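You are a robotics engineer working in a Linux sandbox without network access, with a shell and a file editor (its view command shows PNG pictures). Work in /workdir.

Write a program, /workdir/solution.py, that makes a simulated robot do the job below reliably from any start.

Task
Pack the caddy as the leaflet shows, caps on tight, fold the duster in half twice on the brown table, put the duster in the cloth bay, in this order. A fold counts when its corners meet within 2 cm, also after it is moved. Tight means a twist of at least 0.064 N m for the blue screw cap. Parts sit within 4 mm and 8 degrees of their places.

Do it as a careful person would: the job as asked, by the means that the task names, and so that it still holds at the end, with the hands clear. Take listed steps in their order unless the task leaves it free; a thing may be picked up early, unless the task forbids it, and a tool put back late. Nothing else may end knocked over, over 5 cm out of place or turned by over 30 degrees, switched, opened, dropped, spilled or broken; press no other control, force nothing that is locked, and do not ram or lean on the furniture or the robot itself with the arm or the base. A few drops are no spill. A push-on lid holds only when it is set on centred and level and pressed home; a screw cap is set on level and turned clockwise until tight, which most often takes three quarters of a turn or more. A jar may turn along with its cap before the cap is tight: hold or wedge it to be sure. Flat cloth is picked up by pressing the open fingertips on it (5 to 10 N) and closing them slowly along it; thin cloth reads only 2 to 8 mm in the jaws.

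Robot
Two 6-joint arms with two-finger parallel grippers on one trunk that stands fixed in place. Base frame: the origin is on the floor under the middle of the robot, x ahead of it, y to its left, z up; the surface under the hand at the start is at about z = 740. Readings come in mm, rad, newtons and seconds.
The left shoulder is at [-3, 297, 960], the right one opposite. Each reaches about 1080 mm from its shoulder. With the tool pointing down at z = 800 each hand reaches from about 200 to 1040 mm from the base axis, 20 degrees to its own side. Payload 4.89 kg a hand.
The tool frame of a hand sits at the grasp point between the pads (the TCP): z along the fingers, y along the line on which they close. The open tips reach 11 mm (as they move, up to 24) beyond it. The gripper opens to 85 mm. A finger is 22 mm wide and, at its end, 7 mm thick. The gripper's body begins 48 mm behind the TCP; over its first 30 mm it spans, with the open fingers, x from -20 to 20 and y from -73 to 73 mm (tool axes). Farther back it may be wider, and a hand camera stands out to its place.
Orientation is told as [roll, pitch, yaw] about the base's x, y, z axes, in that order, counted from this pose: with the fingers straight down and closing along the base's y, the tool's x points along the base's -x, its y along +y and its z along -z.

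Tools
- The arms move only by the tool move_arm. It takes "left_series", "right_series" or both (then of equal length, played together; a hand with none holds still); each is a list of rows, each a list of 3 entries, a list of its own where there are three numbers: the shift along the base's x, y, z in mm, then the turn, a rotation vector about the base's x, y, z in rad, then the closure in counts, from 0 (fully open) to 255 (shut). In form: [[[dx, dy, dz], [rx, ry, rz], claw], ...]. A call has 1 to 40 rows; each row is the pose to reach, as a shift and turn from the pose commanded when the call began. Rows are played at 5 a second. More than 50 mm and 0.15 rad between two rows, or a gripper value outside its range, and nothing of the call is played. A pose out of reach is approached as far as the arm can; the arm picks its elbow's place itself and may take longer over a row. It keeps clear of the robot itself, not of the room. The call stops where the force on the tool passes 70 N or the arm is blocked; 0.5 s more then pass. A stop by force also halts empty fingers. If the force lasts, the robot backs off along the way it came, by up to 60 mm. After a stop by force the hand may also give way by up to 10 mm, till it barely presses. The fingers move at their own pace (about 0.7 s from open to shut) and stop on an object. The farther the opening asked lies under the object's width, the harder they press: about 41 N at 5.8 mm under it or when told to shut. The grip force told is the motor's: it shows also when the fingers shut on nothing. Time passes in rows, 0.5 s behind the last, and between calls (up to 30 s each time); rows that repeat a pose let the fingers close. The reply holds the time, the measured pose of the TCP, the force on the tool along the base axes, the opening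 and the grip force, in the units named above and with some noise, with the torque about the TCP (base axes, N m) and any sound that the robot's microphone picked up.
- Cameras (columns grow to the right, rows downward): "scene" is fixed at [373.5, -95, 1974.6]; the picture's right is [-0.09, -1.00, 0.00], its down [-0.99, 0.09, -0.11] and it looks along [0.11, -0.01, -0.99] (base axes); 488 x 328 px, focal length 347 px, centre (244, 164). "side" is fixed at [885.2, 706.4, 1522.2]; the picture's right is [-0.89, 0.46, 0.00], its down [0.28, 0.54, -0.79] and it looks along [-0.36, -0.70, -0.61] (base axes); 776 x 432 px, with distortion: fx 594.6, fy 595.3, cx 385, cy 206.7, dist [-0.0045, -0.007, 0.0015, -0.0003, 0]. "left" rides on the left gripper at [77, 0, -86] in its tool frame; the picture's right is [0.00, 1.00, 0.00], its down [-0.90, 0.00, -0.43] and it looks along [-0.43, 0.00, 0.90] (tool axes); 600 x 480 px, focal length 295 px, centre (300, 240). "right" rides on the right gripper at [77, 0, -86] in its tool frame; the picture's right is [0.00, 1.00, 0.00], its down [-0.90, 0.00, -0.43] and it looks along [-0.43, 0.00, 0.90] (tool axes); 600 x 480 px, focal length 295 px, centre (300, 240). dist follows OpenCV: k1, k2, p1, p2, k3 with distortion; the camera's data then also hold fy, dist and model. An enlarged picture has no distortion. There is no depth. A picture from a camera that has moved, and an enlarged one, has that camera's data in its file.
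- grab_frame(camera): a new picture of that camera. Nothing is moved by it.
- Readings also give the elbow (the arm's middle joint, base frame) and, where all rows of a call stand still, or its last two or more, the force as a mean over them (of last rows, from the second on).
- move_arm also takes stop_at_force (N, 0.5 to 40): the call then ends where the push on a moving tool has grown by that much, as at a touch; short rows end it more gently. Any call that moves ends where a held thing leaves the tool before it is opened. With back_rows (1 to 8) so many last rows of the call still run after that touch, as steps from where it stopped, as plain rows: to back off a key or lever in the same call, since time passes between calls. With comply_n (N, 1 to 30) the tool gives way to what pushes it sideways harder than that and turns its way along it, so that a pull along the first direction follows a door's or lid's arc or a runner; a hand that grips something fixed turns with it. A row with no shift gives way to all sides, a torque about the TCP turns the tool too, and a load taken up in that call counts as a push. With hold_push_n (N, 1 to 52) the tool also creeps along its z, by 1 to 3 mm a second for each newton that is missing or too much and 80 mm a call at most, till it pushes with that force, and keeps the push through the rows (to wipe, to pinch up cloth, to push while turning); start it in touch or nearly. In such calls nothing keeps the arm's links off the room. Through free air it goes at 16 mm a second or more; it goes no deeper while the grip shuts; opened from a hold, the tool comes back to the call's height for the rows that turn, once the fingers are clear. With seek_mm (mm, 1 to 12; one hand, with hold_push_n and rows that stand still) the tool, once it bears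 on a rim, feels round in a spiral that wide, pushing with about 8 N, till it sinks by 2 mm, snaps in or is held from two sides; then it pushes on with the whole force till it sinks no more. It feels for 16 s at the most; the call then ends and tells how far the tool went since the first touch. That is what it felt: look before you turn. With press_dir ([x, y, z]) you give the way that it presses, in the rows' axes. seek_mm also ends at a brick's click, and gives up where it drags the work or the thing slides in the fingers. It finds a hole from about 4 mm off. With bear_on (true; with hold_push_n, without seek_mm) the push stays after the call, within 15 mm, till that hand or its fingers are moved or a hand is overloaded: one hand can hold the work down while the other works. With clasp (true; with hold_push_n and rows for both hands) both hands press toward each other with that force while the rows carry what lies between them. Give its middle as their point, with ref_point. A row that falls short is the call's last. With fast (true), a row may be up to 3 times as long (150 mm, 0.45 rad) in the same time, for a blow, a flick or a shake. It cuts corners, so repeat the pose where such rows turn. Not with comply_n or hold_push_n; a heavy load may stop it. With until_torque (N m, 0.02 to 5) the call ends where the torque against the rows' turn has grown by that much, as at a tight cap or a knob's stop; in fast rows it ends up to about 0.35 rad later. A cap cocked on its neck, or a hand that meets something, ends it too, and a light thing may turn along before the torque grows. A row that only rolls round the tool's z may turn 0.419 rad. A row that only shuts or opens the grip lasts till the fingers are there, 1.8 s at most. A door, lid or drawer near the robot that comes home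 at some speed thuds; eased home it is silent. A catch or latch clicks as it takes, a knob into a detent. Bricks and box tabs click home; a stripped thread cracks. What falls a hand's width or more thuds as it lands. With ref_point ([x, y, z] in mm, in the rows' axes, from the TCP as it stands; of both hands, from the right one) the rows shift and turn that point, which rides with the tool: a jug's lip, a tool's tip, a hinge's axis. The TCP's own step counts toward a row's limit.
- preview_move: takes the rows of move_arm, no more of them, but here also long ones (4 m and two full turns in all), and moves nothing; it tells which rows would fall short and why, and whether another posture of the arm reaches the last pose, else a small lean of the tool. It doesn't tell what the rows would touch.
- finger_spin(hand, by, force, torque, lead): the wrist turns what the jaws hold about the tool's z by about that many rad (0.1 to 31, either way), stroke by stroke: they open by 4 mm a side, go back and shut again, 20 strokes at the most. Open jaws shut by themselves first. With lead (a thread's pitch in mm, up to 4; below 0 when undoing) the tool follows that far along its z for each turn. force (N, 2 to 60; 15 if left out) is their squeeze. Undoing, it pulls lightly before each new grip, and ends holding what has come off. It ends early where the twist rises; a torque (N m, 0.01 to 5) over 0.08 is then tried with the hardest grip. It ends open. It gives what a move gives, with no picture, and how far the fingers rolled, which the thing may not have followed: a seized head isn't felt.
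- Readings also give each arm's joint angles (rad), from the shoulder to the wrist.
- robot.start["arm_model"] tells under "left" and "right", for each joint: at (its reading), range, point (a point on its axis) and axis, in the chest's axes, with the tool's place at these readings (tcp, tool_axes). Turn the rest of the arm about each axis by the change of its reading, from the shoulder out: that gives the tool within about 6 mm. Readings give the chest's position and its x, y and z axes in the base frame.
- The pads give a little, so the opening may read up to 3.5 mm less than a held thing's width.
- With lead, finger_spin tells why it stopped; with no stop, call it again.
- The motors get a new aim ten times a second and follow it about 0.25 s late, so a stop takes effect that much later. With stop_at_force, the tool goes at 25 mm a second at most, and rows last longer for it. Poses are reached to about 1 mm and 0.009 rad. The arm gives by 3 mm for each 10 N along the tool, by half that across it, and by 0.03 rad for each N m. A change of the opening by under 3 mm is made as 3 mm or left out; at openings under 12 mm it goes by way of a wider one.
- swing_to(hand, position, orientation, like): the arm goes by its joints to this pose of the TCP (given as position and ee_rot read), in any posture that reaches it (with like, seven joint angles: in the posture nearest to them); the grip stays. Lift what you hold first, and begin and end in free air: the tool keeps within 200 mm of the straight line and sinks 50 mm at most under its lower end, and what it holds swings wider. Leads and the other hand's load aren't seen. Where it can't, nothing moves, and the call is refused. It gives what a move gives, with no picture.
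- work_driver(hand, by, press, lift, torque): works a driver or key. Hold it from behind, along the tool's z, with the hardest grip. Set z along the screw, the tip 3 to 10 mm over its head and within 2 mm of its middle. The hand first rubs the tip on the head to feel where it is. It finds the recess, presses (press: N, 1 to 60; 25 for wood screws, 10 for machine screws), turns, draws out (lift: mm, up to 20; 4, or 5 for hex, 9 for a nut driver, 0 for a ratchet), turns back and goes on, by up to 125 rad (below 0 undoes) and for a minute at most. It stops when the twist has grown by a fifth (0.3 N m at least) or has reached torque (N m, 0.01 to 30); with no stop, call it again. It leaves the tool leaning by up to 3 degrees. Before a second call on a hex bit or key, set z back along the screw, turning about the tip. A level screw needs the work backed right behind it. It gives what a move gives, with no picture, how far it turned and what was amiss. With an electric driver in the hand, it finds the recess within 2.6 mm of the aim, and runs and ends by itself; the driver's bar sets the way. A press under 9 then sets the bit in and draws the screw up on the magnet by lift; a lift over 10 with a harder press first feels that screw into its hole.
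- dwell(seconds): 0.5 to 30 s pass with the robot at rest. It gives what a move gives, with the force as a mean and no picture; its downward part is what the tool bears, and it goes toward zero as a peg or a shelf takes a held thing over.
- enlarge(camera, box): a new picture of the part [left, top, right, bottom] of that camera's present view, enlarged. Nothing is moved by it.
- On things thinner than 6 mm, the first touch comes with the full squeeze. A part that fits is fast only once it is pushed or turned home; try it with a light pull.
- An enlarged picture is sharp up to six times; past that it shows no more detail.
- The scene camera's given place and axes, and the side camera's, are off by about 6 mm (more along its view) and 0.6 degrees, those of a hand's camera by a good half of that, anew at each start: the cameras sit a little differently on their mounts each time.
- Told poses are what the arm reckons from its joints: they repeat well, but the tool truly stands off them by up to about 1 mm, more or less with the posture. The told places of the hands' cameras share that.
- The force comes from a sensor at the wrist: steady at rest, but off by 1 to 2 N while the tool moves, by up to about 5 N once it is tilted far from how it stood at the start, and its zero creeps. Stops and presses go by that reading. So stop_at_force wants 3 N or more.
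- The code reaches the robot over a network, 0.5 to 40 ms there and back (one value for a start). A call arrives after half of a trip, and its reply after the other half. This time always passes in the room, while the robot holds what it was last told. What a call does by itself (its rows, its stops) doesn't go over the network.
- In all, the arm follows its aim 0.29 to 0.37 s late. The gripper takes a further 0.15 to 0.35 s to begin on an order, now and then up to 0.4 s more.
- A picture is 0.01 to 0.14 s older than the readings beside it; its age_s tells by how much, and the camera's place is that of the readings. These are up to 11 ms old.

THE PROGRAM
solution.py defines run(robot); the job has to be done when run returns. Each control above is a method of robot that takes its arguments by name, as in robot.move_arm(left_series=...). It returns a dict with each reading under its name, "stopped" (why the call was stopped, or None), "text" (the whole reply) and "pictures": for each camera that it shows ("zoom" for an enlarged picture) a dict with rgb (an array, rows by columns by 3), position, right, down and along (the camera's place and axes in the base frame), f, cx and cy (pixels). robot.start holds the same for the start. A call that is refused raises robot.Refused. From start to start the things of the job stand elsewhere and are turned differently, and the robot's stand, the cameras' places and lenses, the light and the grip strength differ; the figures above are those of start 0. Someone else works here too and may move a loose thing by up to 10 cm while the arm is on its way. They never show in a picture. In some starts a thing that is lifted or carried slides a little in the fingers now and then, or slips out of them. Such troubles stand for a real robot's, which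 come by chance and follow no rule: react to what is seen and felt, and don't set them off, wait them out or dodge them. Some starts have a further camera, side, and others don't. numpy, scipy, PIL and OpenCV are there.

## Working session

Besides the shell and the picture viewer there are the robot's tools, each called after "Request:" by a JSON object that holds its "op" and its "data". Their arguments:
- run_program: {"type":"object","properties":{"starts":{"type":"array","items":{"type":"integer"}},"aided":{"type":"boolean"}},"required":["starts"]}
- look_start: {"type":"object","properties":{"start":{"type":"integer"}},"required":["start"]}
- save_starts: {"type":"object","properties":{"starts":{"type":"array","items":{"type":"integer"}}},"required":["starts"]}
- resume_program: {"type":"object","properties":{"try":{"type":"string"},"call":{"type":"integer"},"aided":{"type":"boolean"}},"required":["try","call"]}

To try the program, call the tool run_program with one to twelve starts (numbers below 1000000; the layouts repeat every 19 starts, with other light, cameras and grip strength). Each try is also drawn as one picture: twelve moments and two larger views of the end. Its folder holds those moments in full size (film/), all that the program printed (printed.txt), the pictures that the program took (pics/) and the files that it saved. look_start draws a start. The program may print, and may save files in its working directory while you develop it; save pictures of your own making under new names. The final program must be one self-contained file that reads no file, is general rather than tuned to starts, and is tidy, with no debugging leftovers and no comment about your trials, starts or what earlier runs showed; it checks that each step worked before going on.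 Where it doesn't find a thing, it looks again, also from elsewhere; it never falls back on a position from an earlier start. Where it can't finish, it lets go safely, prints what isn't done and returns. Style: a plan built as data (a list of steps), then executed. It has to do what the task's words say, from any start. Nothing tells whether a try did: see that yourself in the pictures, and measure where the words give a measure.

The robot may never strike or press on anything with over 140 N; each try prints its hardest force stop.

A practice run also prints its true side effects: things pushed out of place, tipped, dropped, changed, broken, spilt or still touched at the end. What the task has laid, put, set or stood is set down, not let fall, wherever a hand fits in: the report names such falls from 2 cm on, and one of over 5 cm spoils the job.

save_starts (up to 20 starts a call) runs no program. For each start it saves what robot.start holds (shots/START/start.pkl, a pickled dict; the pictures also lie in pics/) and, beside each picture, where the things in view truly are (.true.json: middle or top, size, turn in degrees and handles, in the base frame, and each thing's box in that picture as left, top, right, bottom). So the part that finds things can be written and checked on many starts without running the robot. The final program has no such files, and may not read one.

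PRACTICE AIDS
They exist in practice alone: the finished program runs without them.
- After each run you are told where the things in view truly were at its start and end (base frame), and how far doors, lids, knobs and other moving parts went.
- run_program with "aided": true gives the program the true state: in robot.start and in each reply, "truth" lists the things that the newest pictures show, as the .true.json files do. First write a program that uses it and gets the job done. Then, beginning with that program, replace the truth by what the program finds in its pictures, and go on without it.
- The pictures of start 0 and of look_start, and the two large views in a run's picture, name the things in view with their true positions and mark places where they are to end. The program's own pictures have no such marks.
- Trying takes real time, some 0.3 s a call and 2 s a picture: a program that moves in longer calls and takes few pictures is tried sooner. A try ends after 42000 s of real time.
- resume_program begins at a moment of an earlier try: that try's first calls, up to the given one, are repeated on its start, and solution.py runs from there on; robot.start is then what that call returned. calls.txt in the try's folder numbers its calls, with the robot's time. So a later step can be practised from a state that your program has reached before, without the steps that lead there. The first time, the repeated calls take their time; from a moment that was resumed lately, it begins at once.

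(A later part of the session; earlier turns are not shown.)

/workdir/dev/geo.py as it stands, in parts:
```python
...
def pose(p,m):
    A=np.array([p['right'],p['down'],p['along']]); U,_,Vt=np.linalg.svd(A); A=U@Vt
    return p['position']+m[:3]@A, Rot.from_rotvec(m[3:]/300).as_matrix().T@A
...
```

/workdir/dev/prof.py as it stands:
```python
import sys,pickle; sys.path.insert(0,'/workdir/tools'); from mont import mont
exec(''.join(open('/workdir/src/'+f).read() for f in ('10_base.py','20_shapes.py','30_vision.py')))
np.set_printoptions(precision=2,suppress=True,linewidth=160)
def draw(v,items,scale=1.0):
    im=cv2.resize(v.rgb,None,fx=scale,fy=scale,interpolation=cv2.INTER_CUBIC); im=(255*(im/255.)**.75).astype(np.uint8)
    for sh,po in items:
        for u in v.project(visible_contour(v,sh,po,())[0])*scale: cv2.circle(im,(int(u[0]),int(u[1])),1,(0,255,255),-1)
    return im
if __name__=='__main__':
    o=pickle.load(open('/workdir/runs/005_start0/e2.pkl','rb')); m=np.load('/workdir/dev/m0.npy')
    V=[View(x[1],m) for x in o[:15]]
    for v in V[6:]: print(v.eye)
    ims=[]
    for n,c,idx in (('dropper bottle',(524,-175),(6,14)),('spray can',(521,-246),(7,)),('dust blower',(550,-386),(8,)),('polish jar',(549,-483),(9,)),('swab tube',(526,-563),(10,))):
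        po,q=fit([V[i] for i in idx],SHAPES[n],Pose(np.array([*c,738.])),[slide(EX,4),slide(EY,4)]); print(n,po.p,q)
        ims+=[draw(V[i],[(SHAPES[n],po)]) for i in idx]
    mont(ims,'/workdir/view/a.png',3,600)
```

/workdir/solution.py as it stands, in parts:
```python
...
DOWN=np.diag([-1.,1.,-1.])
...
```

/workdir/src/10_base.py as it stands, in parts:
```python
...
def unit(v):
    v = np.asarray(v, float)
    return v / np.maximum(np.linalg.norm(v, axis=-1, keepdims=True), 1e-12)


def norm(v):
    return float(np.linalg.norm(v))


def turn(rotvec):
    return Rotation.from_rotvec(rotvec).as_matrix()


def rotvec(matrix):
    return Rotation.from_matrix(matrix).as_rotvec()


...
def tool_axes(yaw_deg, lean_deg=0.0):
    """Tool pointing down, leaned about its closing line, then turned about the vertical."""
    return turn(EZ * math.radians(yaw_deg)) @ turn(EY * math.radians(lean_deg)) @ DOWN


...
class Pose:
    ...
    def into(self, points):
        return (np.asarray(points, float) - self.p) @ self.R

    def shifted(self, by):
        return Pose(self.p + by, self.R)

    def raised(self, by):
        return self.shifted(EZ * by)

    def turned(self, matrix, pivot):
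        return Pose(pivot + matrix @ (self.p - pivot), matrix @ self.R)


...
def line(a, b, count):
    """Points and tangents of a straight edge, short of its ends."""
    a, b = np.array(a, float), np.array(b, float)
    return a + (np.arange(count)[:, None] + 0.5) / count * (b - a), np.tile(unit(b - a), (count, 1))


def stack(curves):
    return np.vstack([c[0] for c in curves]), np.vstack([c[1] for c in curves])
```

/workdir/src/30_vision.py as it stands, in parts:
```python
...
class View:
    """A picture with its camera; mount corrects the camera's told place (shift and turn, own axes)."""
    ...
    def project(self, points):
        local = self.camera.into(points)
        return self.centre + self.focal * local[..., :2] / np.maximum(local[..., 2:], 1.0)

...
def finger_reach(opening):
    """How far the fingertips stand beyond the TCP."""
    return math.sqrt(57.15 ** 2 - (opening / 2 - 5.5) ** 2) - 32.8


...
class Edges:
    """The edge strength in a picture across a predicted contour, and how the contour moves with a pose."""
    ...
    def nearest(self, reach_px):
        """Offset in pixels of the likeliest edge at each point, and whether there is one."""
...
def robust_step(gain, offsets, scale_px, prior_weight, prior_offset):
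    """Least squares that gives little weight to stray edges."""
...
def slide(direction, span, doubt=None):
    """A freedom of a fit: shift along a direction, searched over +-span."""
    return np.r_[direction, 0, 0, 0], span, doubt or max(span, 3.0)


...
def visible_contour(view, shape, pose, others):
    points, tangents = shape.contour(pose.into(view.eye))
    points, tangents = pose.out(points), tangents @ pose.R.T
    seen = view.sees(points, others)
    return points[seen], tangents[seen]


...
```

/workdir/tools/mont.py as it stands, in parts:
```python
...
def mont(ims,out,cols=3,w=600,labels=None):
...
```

View /workdir/view/a.png

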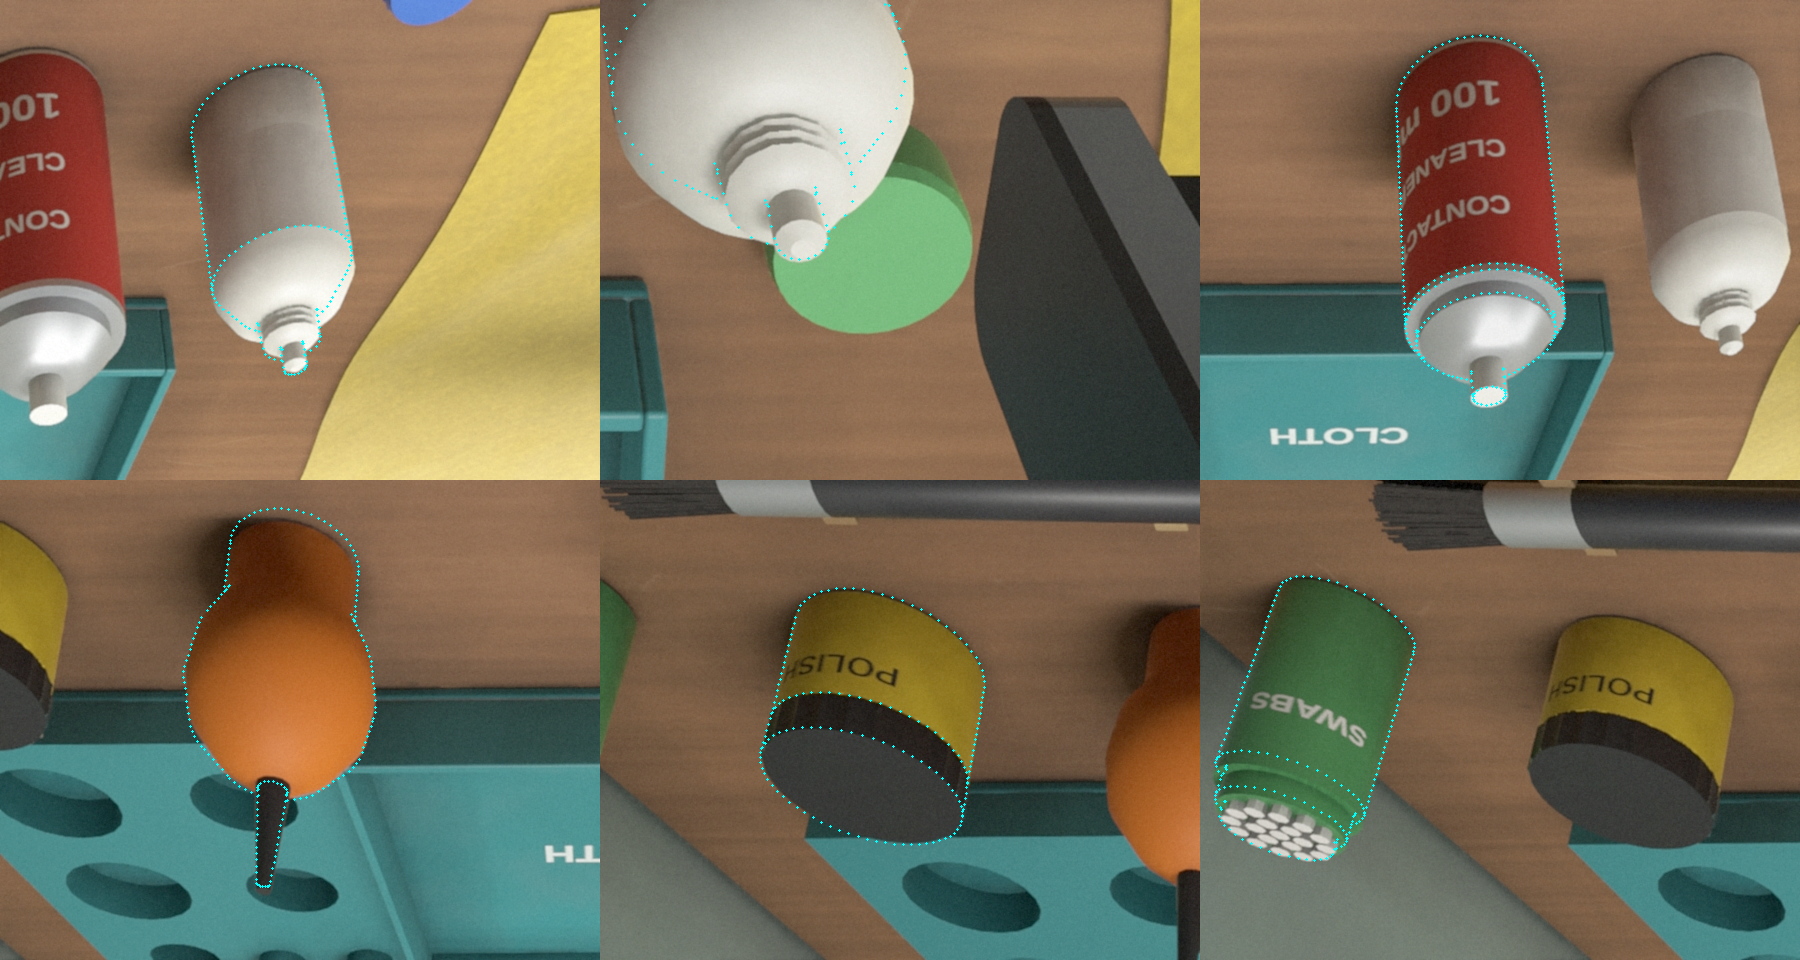

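```bash
cd /workdir; cat > src/40_motion.py <<'E'

# -------------------------------------------------------------------------------------- motion

UPPER_ARM, FOREARM, WRIST_SIDE, WRIST_LINK, TOOL_LENGTH = 425.0, 392.0, 134.0, 100.0, 242.0
ROLL_LIMIT = 2.85
CAMERA_ON_HAND = Pose(np.array([77.0, 0.0, -86.0]), np.array([[0, -0.903, -0.43], [1, 0, 0], [0, -0.43, 0.903]]))


def finger_points(opening):
    """Points on the corners and outer faces of the two fingers, in the tool frame."""
    h, t = opening / 2, finger_reach(opening)
    half = [(x, h + thickness, t - back) for x in (-11, 0, 11)
            for back, thickness in ((0, 0), (0, 7), (9, 7), (18, 9), (27, 11), (36, 14))]
    return np.array(half + [(x, -y, z) for x, y, z in half], float)


def gripper_balls(opening):
    """Balls (x, y, z, radius) that cover the hand behind its fingers, in the tool frame."""
    h, t = opening / 2, finger_reach(opening)
    knuckle, driver = np.array([h + 17, t - 48]), np.array([52 + 0.13 * opening, -78])
    links = [(*(knuckle + s * (driver - knuckle)), 9.5) for s in (0, 0.33, 0.66, 1)]
    links += [(h + 7, t - 46, 9.0), (h / 2 + 10, t / 2 - 58, 9.0)]
    balls = [(x, side * y, z, r) for y, z, r in links for x in (-10, 10) for side in (-1, 1)]
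    balls += [(x, y, -60, 12) for x in (-9, 9) for y in (-14, 0, 14)] + [(0, y, -90, 30) for y in (-12, 12)]
    balls += [(0, 0, z, 40) for z in range(-125, -280, -30)]
    balls += [(80, 0, -99, 18), (55, 0, -110, 9), (-42, 0, -92, 18), (-42, 0, -106, 18)]
    return np.array(balls, float)


def smooth(t):
    return t * t * (3 - 2 * t)


class Hand:
    """One arm with its gripper and camera."""

    def __init__(self, robot, name):
        self.robot, self.name = robot, name
        self.inward = 1.0 if name == "right" else -1.0
        self.base = np.add(robot.start["arm_model"][name]["point"][0], robot.start["chest position"])
        self.mount = np.zeros(6)
        self.read(robot.start)
        self.claw = self.counts(self.opening)

    def read(self, reply):
        def get(key):
            return reply[f"{self.name}_{key}"]
        self.pose = Pose(np.array(get("position"), float), Rotation.from_euler("xyz", get("ee_rot")).as_matrix() @ DOWN)
        self.force, self.torque = np.array(get("force"), float), np.array(get("wrist_torque"), float)
        self.opening, self.reply = float(get("opening")), reply
        return reply

    @staticmethod
    def counts(opening):
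        return int(np.clip(round(np.interp(opening, (0, 4.3, 25.2, 85.2), (255, 240, 180, 0))), 0, 255))

    def posture(self, p, R):
        """For tool poses: balls that cover the arm, the wrist's roll, and whether the pose is in easy reach."""
        z = R[..., :, 2]
        wrist = p - TOOL_LENGTH * z
        d = wrist - self.base
        across = np.maximum(np.hypot(d[..., 0], d[..., 1]), WRIST_SIDE + 1)
        pan = np.arctan2(d[..., 1], d[..., 0]) - self.inward * np.arcsin(WRIST_SIDE / across)
        ahead = np.stack([np.cos(pan), np.sin(pan), 0 * pan], axis=-1)
        left = np.cross(EZ, ahead)
        link = unit(np.cross(z, left))
        corner = wrist - WRIST_LINK * link
        forearm_end = corner - (WRIST_SIDE - 7) * self.inward * left
        r, h = ((forearm_end - self.base) * ahead).sum(axis=-1), forearm_end[..., 2] - self.base[2]
        span = np.maximum(np.hypot(r, h), 1.0)
        bend = np.arccos(np.clip((UPPER_ARM ** 2 + span ** 2 - FOREARM ** 2) / (2 * UPPER_ARM * span), -1, 1))
        rise = (np.arctan2(h, r) + bend)[..., None]
        elbow = self.base + UPPER_ARM * (np.cos(rise) * ahead + np.sin(rise) * EZ)
        outer = forearm_end - 22 * self.inward * left
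        centres = [a + s * (b - a) for a, b in ((wrist, corner), (corner, outer), (forearm_end, elbow))
                   for s in (0.25, 0.5, 0.75, 1.0)]
        x = R[..., :, 0]
        roll = np.arctan2((np.cross(x, link) * z).sum(axis=-1), -(x * link).sum(axis=-1))
        easy = (span < UPPER_ARM + FOREARM - 12) & (span > 190) & (r > 130) & (np.abs((z * left).sum(axis=-1)) < 0.9)
        return np.stack(centres, axis=-2), roll, easy & (np.abs(roll) < ROLL_LIMIT)

    def path(self, start, goal, step=35.0, turn_step=0.11):
        """Poses from start to goal: a straight line, turning the way round that the wrist allows."""
        q = Rotation.from_matrix(goal.R @ start.R.T).as_quat()
        spin = (2 * math.atan2(q[2], q[3]) + math.pi) % (2 * math.pi) - math.pi
        lean = rotvec(turn(-spin * EZ) @ goal.R @ start.R.T)
        for total in (spin, spin - math.copysign(2 * math.pi, spin)):
            count = max(norm(goal.p - start.p) / step, math.hypot(total, norm(lean)) / turn_step)
            count = max(1, math.ceil(1.5 * count))
            poses = [Pose(start.p + s * (goal.p - start.p), turn(s * total * EZ) @ turn(s * lean) @ start.R)
                     for s in smooth(np.arange(1, count + 1) / count)]
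            roll = self.posture(np.array([start.p] + [x.p for x in poses]), np.array([start.R] + [x.R for x in poses]))[1]
            if np.abs(np.diff(roll)).max() < math.pi:
                break
        return poses

    def rows(self, poses):
        return [[(x.p - self.pose.p).tolist(), rotvec(x.R @ self.pose.R.T).tolist(), self.claw] for x in poses]

    def play(self, rows, **options):
        return self.read(self.robot.move_arm(**{self.name + "_series": rows}, **options))

    def follow(self, poses, **options):
        """Pass through the poses, in as few calls as possible. Gives the reason of a stop, or None."""
        while poses:
            count = 0
            while count < min(len(poses), 40) and norm(rotvec(poses[count].R @ self.pose.R.T)) < 2.9:
                count += 1
            first = self.path(self.pose, poses[0], 45.0, 0.14)[:-1] if self.far_from(poses[0]) else []
            batch = (first + poses[:count])[:40]
            poses = poses[max(len(batch) - len(first), 0):]
            stopped = self.play(self.rows(batch), **options)["stopped"]
            if stopped:
                return stopped
        return None

    def far_from(self, pose):
        return norm(pose.p - self.pose.p) > 48 or norm(rotvec(pose.R @ self.pose.R.T)) > 0.145

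    def go(self, *goals, opening=None, rest=0, step=35.0, **options):
        """Move through the goals and stay there for some rows. Gives the reason of a stop, or None."""
        if opening is not None:
            self.claw = self.counts(opening)
        poses = []
        for start, goal in zip((self.pose,) + goals, goals):
            poses += self.path(start, goal, step)
        stopped = self.follow(poses + [goals[-1]] * rest, **options)
        if not stopped and (norm(goals[-1].p - self.pose.p) > 12 or self.far_from(goals[-1])):
            return "the pose was out of reach"
        return stopped

    def stay(self, rows, **options):
        return self.play([[[0, 0, 0], [0, 0, 0], self.claw]] * rows, **options)

    def set_opening(self, opening, rows=4):
        self.claw = self.counts(opening)
        self.stay(rows)

    def look(self):
        picture = self.robot.grab_frame(camera=self.name)["pictures"][self.name]
        return View(picture, self.mount, self.pose, self.opening)

    def look_at(self, points, margin):
        """An enlarged picture of these points with a margin (mm) round them."""
        local = (self.pose @ CAMERA_ON_HAND).into(points)
        lens = self.robot.start["pictures"][self.name]
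        height, width = lens["rgb"].shape[:2]
        depth = np.maximum(local[:, 2:], 20.0)
        pixels = (lens["cx"], lens["cy"]) + lens["f"] * local[:, :2] / depth
        low, high = (pixels - lens["f"] * margin / depth).min(axis=0), (pixels + lens["f"] * margin / depth).max(axis=0)
        half = np.array([width, height]) / 2 * np.clip(((high - low) / (width, height)).max(), 1 / 6, 1)
        middle = np.clip((low + high) / 2, half, (width, height) - half)
        box = [int(round(v)) for v in (*(middle - half), *(middle + half))]
        return View(self.robot.enlarge(camera=self.name, box=box)["pictures"]["zoom"], self.mount, self.pose, self.opening)

E
cat > dev/e3.py <<'E'
import pickle
np.set_printoptions(precision=2,suppress=True,linewidth=160)
def run(robot):
    r=Hand(robot,'right'); l=Hand(robot,'left'); out=[]
    P=lambda x,y,z,yaw=0,lean=0: Pose(np.array([x,y,z],float),tool_axes(yaw,lean))
    def show(h,t): print(t,h.pose.p,rotvec(h.pose.R@DOWN),'F',h.force,'w',h.opening,'grip',h.reply[h.name+'_grip_force'])
    print(l.go(P(560,130,1000,-90,-64.5))); show(l,'left')
    print(r.posture(r.pose.p,r.pose.R)[1:],r.reply['right_joint angles'],r.posture(r.pose.p,r.pose.R)[0][-1],r.reply['right_elbow'])
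    print(l.posture(l.pose.p,l.pose.R)[1:],l.reply['left_joint angles'],l.posture(l.pose.p,l.pose.R)[0][-1],l.reply['left_elbow'])
    r.go(P(700,-400,900)); show(r,'arrive')
    for i in range(6):
        r.read(robot.dwell(seconds=0.5)); show(r,'settle')
    # heights on the caddy
    for n,x,y,z in (('deck',709-34,-360-45,764),('pocket bottle',709-68,-428,750),('pocket blower',709,-428,750),('socket',779,-408,792),('rim',709,-182,774),('table',560,-320,740)):
        r.go(P(x,y,900),P(x,y,z+24+8),opening=0); r.go(P(x,y,z+24-10),step=1.5,stop_at_force=3); print(n,r.pose.p[2]-23.8,r.force); r.go(P(x,y,900))
    T={t['name']:t for t in robot.start['truth']}
    for n,tn,zg,yaw,lean in (('dropper bottle','dropper bottle',40,-90,0),('spray can','red spray can',58,-90,0),('dust blower','dust blower',50,-90,-35),('polish jar','polish jar',36,-90,-15),('swab tube','swab tube',45,-90,-30),('blue cap','blue screw cap',12,-90,0),('red cap','red snap cap',16,0,0),('green cap','green push cap',12,-90,0)):
        c=np.array(T[tn]['centre'][:2]+[740+zg]); w=2*SHAPES[n].radius; R=tool_axes(yaw,lean)
        g=Pose(c-(finger_reach(w)-(8 if 'cap' in n else 12))*R[:,2],R)
        print(r.go(Pose(np.r_[g.p[:2],960],R),opening=w+16), r.go(g,step=15)); r.set_opening(w-7,6); show(r,n+' gripped')
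        S=Pose(np.array([560,-70,1000.]),turn(EZ*math.radians(90 if lean==0 and yaw==0 else 0))@R if False else tool_axes(-90 if lean==0 else -30,lean))
        print(r.go(Pose(np.r_[g.p[:2],1000],R),S,rest=3)); show(r,'shown')
        foot=r.pose.out(g.into(np.r_[c[:2],740]))
        pts=np.array([foot,foot+EZ*SHAPES[n].height])
        v=l.look_at(pts,SHAPES[n].radius+10); v2=r.look_at(pts,SHAPES[n].radius+8)
        out.append((n,v,v2,foot))
        print(r.go(Pose(np.r_[g.p[:2],1000],R),g.raised(10))); r.go(g.raised(-1),step=2,stop_at_force=3); r.set_opening(w+16); r.go(Pose(np.r_[g.p[:2],960],R))
    pickle.dump([(n,foot,[dict(rgb=v.rgb,position=v.told.p,right=v.told.R[:,0],down=v.told.R[:,1],along=v.told.R[:,2],f=v.focal[0],cx=v.centre[0],cy=v.centre[1],hp=v.hand.p,hR=v.hand.R,w=v.opening) for v in (a,b)]) for n,a,b,foot in out],open('e3.pkl','wb'))
E
cat src/[1-4]*.py dev/e3.py > solution.py
```

```text
(no output)
```

Request:
{"op": "run_program", "data": {"starts": [0], "aided": true}}

```text
start 0: the program ran to its end; ended at 275 s after 106 calls; force stops 0; side effects: none; picture: runs/006_start0/film.png
truly, at the start (base frame, mm): dropper bottle middle [524.0, -175.0, 785.0], turned 159.0 degrees; red spray can middle [521.0, -246.0, 793.0], turned -53.0 degrees; dust blower middle [550.0, -386.0, 796.0], turned -77.0 degrees; polish jar middle [549.0, -483.0, 764.0], turned -93.0 degrees; swab tube middle [526.0, -563.0, 778.0], turned -131.0 degrees; soft dusting brush middle [442.0, -434.0, 759.0], turned -2.0 degrees; stiff flux brush middle [478.0, -435.0, 759.0], turned -2.0 degrees; blue screw cap middle [465.0, -153.0, 750.0], turned -114.0 degrees; red snap cap middle [433.0, -266.0, 755.0], turned -157.0 degrees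; green push cap middle [587.0, -145.0, 748.0], turned 104.0 degrees; duster middle [630.0, 72.0, 741.0], its own corners [[440.0, 213.0, 742.0], [489.0, -107.0, 741.0], [809.0, -63.0, 741.0], [760.0, 256.0, 741.0]], 100% lying open; brown table top [744.0, -170.0, 740.0], turned -90.0 degrees; cloth bay top [709.0, -283.0, 746.0], turned -90.0 degrees; brush rest middle [461.0, -420.0, 749.0], turned -92.0 degrees; teal caddy middle [709.0, -360.0, 766.0], turned -90.0 degrees; label middle [652.0, 375.0, 815.0], turned -90.0 degrees
truly, at the end (base frame, mm): dropper bottle middle [533.0, -178.0, 785.0], turned 155.0 degrees; red spray can middle [521.0, -245.0, 793.0], turned -53.0 degrees; dust blower middle [550.0, -388.0, 796.0], turned -76.0 degrees; polish jar middle [550.0, -483.0, 764.0], turned -93.0 degrees; swab tube middle [526.0, -563.0, 778.0], turned -132.0 degrees; soft dusting brush middle [442.0, -434.0, 759.0], turned -2.0 degrees; stiff flux brush middle [478.0, -435.0, 759.0], turned -2.0 degrees; blue screw cap middle [466.0, -154.0, 750.0], turned -117.0 degrees; red snap cap middle [433.0, -266.0, 755.0], turned -158.0 degrees; green push cap middle [588.0, -145.0, 748.0], turned 104.0 degrees; duster middle [630.0, 72.0, 741.0], its own corners [[440.0, 213.0, 742.0], [489.0, -107.0, 741.0], [809.0, -63.0, 741.0], [760.0, 256.0, 741.0]], 100% lying open; brown table top [744.0, -170.0, 740.0], turned -90.0 degrees; cloth bay top [709.0, -283.0, 746.0], turned -90.0 degrees; label middle [652.0, 375.0, 815.0], turned -90.0 degrees; teal caddy middle [709.0, -360.0, 766.0], turned -90.0 degrees; label feeder middle [695.0, 375.0, 777.0], turned -90.0 degrees

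(np.float64(1.8563383913330092), np.True_) [-0.126, 0.201, 0.0, 2.049, 1.993, 0.463, -1.855] [ 144.13  430.69 1376.53] [145.0, 424.2, 1375.9]
arrive [ 699.8 -399.6  899.9] [ 0. -0. -0.] F [-0.2  0.4  0.2] w 85.2 grip 0.1
settle [ 699.6 -399.9  900. ] [ 0. -0. -0.] F [0.  0.5 0.3] w 85.2 grip 0.1
settle [ 699.6 -399.8  900. ] [ 0. -0. -0.] F [-0.1  0.6  0.2] w 85.2 grip 0.0
settle [ 699.6 -399.9  900. ] [ 0. -0. -0.] F [0.  0.5 0. ] w 85.2 grip 0.0
settle [ 699.6 -399.9  900. ] [ 0. -0. -0.] F [-0.1  0.4  0.1] w 85.2 grip 0.0
settle [ 699.6 -399.8  900. ] [ 0. -0. -0.] F [-0.2  0.5  0.1] w 85.2 grip 0.0
settle [ 699.6 -399.8  900. ] [ 0. -0. -0.] F [-0.1  0.4  0.1] w 85.2 grip 0.0
deck 764.2 [ 0.3  0.2 -0.2]
pocket bottle 746.2 [-0.4 -0.2 -0.3]
pocket blower 746.1 [0.1 0.1 0.4]
socket 792.1 [-0.1  0.4  0.4]
rim 773.9000000000001 [0.3 0.  0.6]
table 740.2 [-0.1  0.4  0.7]
None None
dropper bottle gripped [ 523.4 -175.4  791. ] [ 0.    0.   -1.58] F [ 0.  -0.1  0.2] w 36.4 grip 25.2
None
shown [560.6 -70.1 999.7] [-0.    0.   -1.57] F [ 0.3 -0.1 -0.7] w 36.4 grip 25.2
None
None None
spray can gripped [ 521.6 -246.2  808.1] [ 0.   -0.   -1.57] F [-0.4  0.7  0.6] w 44.4 grip 39.9
None
shown [559.3 -69.8 999.4] [ 0.01 -0.   -1.58] F [-0.2  0.  -0.5] w 44.4 grip 39.7
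None
None None
dust blower gripped [ 550.8 -380.9  798.3] [-0.48 -0.47 -1.52] F [-0.1  0.1  6.4] w 48.4 grip 5.6
None
shown [559.8 -70.1 998.4] [-0.16 -0.61 -0.5 ] F [-1.7  1.   1.7] w 48.4 grip 5.7
None
None None
polish jar gripped [ 548.4 -480.8  784.7] [-0.2  -0.2  -1.56] F [-0.1  0.5  2.1] w 50.9 grip 39.9
None
shown [560.5 -70.6 999.5] [-0.07 -0.26 -0.52] F [-0.4  0.1  0.2] w 50.9 grip 39.8
None
None None
swab tube gripped [ 526.5 -557.8  794.6] [-0.41 -0.41 -1.52] F [0.1 0.9 1. ] w 31.2 grip 39.1
None
shown [ 559.9  -69.6 1000.6] [-0.14 -0.51 -0.51] F [-1.   0.7  1.7] w 31.2 grip 38.8
None
None the pose was out of reach
blue cap gripped [ 465.6 -152.8  768.2] [ 0.    0.   -1.58] F [ 0.7 -0.8  4.6] w 24.8 grip 39.1
None
shown [559.2 -69.8 999.3] [ 0.01  0.   -1.57] F [-0.2  0.1 -0.1] w 24.8 grip 39.7
None
None None
red cap gripped [ 432.9 -266.2  770.6] [-0.   -0.    0.01] F [0.2 0.1 3. ] w 41.5 grip 25.4
None
shown [560.1 -69.9 999.4] [-0.    0.   -1.57] F [ 0.1 -0.1  0. ] w 41.2 grip 25.9
None
None None
green cap gripped [ 587.1 -144.9  766.8] [-0.   -0.   -1.57] F [-0.4 -0.2  0.1] w 33.1 grip 39.5
None
shown [ 560.1  -70.3 1000.1] [ 0.    0.   -1.57] F [-0.3 -0.4  0. ] w 33.1 grip 39.4
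None
```

```bash
cd /workdir; cat > dev/prof2.py <<'E'
import sys; sys.path.insert(0,'/workdir/dev')
from prof import *
o=pickle.load(open('/workdir/runs/006_start0/e3.pkl','rb')); m=np.load('/workdir/dev/m0.npy')
def V(d,m): return View(d,m,Pose(d['hp'],d['hR']),d['w'])
if __name__=='__main__':
    mont([cv2.rotate(x[2][0]['rgb'],cv2.ROTATE_180) for x in o],'/workdir/view/a.png',4,480)
    mont([x[2][1]['rgb'] for x in o],'/workdir/view/b.png',4,480)
E
python3 dev/prof2.py
```

```text
(no output)
```

View /workdir/view/a.png

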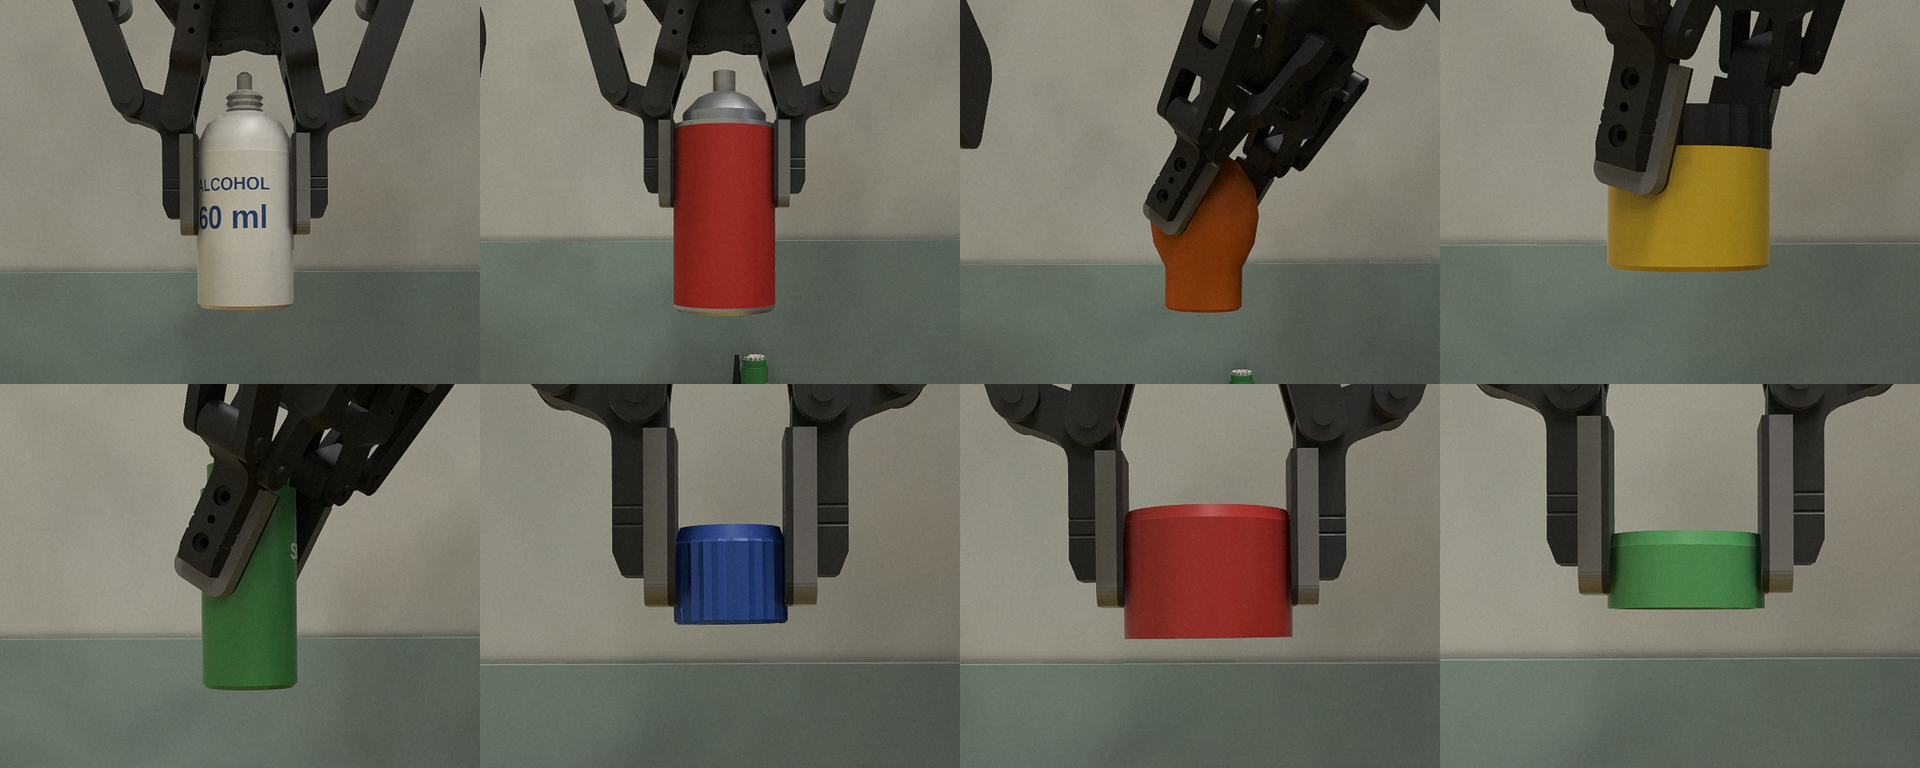

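View /workdir/view/b.png

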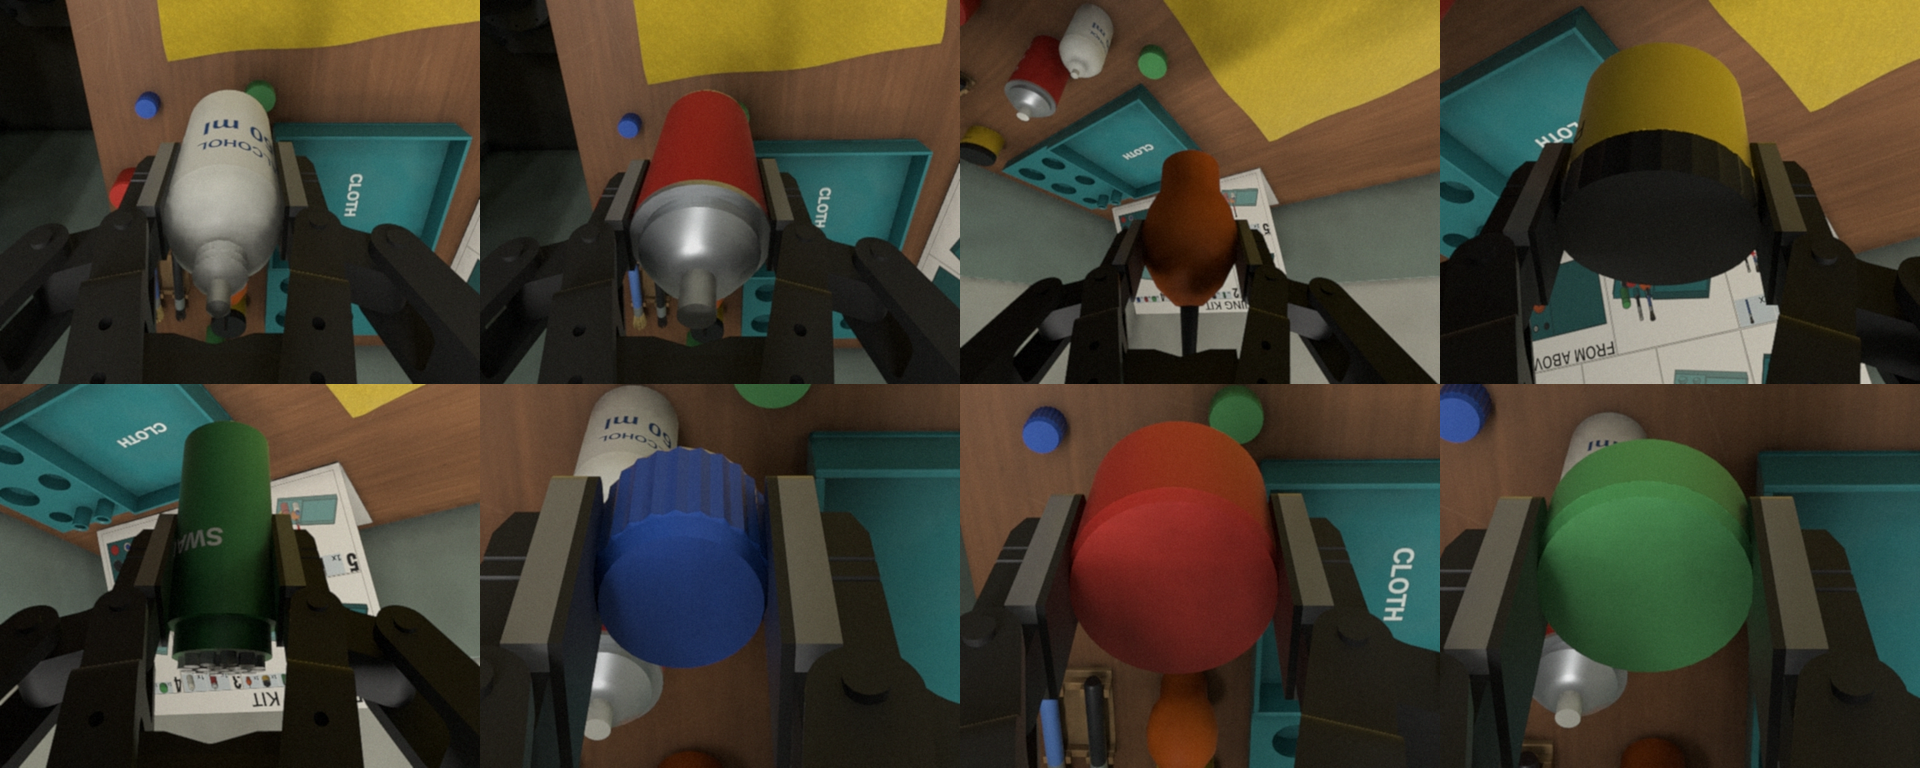

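```bash
cd /workdir; cat > dev/prof3.py <<'E'
import sys; sys.path.insert(0,'/workdir/dev')
from prof2 import *
from scipy.optimize import least_squares
import copy
def refit(shape,views_poses,fixed_z,fixed_r,iters=4):
    """fit outline numbers together with a free pose in each view"""
    poses=[p for _,p,_ in views_poses]
    for it in range(iters):
        for i,(v,_,fr) in enumerate(views_poses):
            poses[i],q=fit([v],shape,poses[i],fr if it==0 else [(t,0.0,d) for t,s,d in fr])
        n=len(shape.z); rowsJ=[];rowsb=[];nv=len(poses)
        for i,(v,_,fr) in enumerate(views_poses):
            po=poses[i]; P,T=visible_contour(v,shape,po,()); L=po.into(P); rho=np.hypot(L[:,0],L[:,1]); rad=np.c_[L[:,:2]/rho[:,None],0*rho]@po.R.T
            tw=np.array([f[0] for f in fr]); e=Edges(v,P,T,tw,po.p,9); off,ok=e.nearest(8 if it<2 else 4)
            gz=((v.project(P+.01*po.axis)-e.pixels)*e.normals).sum(1)/.01; gr=((v.project(P+.01*rad)-e.pixels)*e.normals).sum(1)/.01
            J=np.zeros((len(P),2*n+5*nv)); J[:,2*n+5*i:2*n+5*i+len(fr)]=e.gain
            for k in range(len(P)):
                t=np.clip(((L[k,2]-shape.z[:-1])*shape.dz+(rho[k]-shape.r[:-1])*shape.dr)/(shape.dz**2+shape.dr**2),0,1)
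                j=np.argmin(np.hypot(L[k,2]-shape.z[:-1]-t*shape.dz,rho[k]-shape.r[:-1]-t*shape.dr)); t=t[j]
                J[k,j]+=(1-t)*gz[k];J[k,j+1]+=t*gz[k];J[k,n+j]+=(1-t)*gr[k];J[k,n+j+1]+=t*gr[k]
            rowsJ.append(J[ok]);rowsb.append(off[ok])
        J=np.vstack(rowsJ);b=np.concatenate(rowsb); w=np.r_[np.ones(2*n)*3,np.ones(5*nv)*.3]
        for j in fixed_z: w[j]=1e6
        for j in fixed_r: w[n+j]=1e6
        st=robust_step(J,b,2.5 if it<2 else 1.2,w,0*w)
        shape.z[1:-1]+=st[1:n-1]; shape.z[-1]=shape.z[-2]; shape.z=np.maximum.accumulate(shape.z); shape.r[1:-1]+=st[n+1:2*n-1]; shape.dz,shape.dr=np.diff(shape.z),np.diff(shape.r)
        for i,(v,_,fr) in enumerate(views_poses):
            t=st[2*n+5*i:2*n+5*i+len(fr)]@np.array([f[0] for f in fr]); poses[i]=poses[i].turned(turn(t[3:]),poses[i].p).shifted(t[:3])
    return poses
if __name__=='__main__':
    ims=[]
    for n,foot,(a,b) in o:
        sh=SHAPES[n]; v=V(a,np.zeros(6)); d=unit((foot-v.eye)*[1,1,0]); s=np.cross(d,EZ)
        po,q=fit([v],sh,Pose(foot),[slide(s,10),slide(EZ,10),slide(d,0,3)])
        k=6; Z,X=np.mgrid[sh.height+4:-4:-1/k,-30:30:1/k]
        uv=v.project(po.p+X[...,None]*s+Z[...,None]*EZ)-.5
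        im=cv2.remap(v.rgb,uv.astype(np.float32),None,cv2.INTER_CUBIC); im=(255*(im/255.)**.7).astype(np.uint8)
        for z in range(0,int(sh.height)+3,5):
            y=int((sh.height+4-z)*k); cv2.line(im,(0,y),(14 if z%10 else 26,y),(255,255,0),1); cv2.line(im,(175,y),(185,y),(255,255,0),1)
            if z%10==0: cv2.putText(im,str(z),(28,y+4),0,.4,(255,255,0))
        for sg in (-1,1): cv2.polylines(im,[np.c_[(30+sg*sh.r)*k,(sh.height+4-sh.z)*k].astype(np.int32)],False,(0,255,255),1)
        ims.append(im); print(n,po.p-foot,q)
    W=np.zeros((720+240,360*5,3),np.uint8)
    for i,im in enumerate(ims):
        if i<5: W[:im.shape[0],i*360:(i+1)*360]=im
        else: W[720:720+im.shape[0],(i-5)*360:(i-4)*360]=im
    cv2.imwrite('/workdir/view/a.png',W[...,::-1])
E
python3 dev/prof3.py
```

```text
dropper bottle [-2.33 -0.14  1.61] 0.6503067484662577
spray can [-1.59 -0.63  1.83] 0.8619246861924686
dust blower [-1.62  0.72  0.68] 0.4539877300613497
polish jar [-2.1  -1.16  1.82] 0.6170212765957447
swab tube [-2.42  1.35  2.31] 0.4968553459119497
blue cap [-1.47 -0.7   1.62] 0.9423076923076923
red cap [-2.12 -2.39  1.24] 0.723404255319149
green cap [ 0.12 -1.14  2.43] 0.8507462686567164
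```

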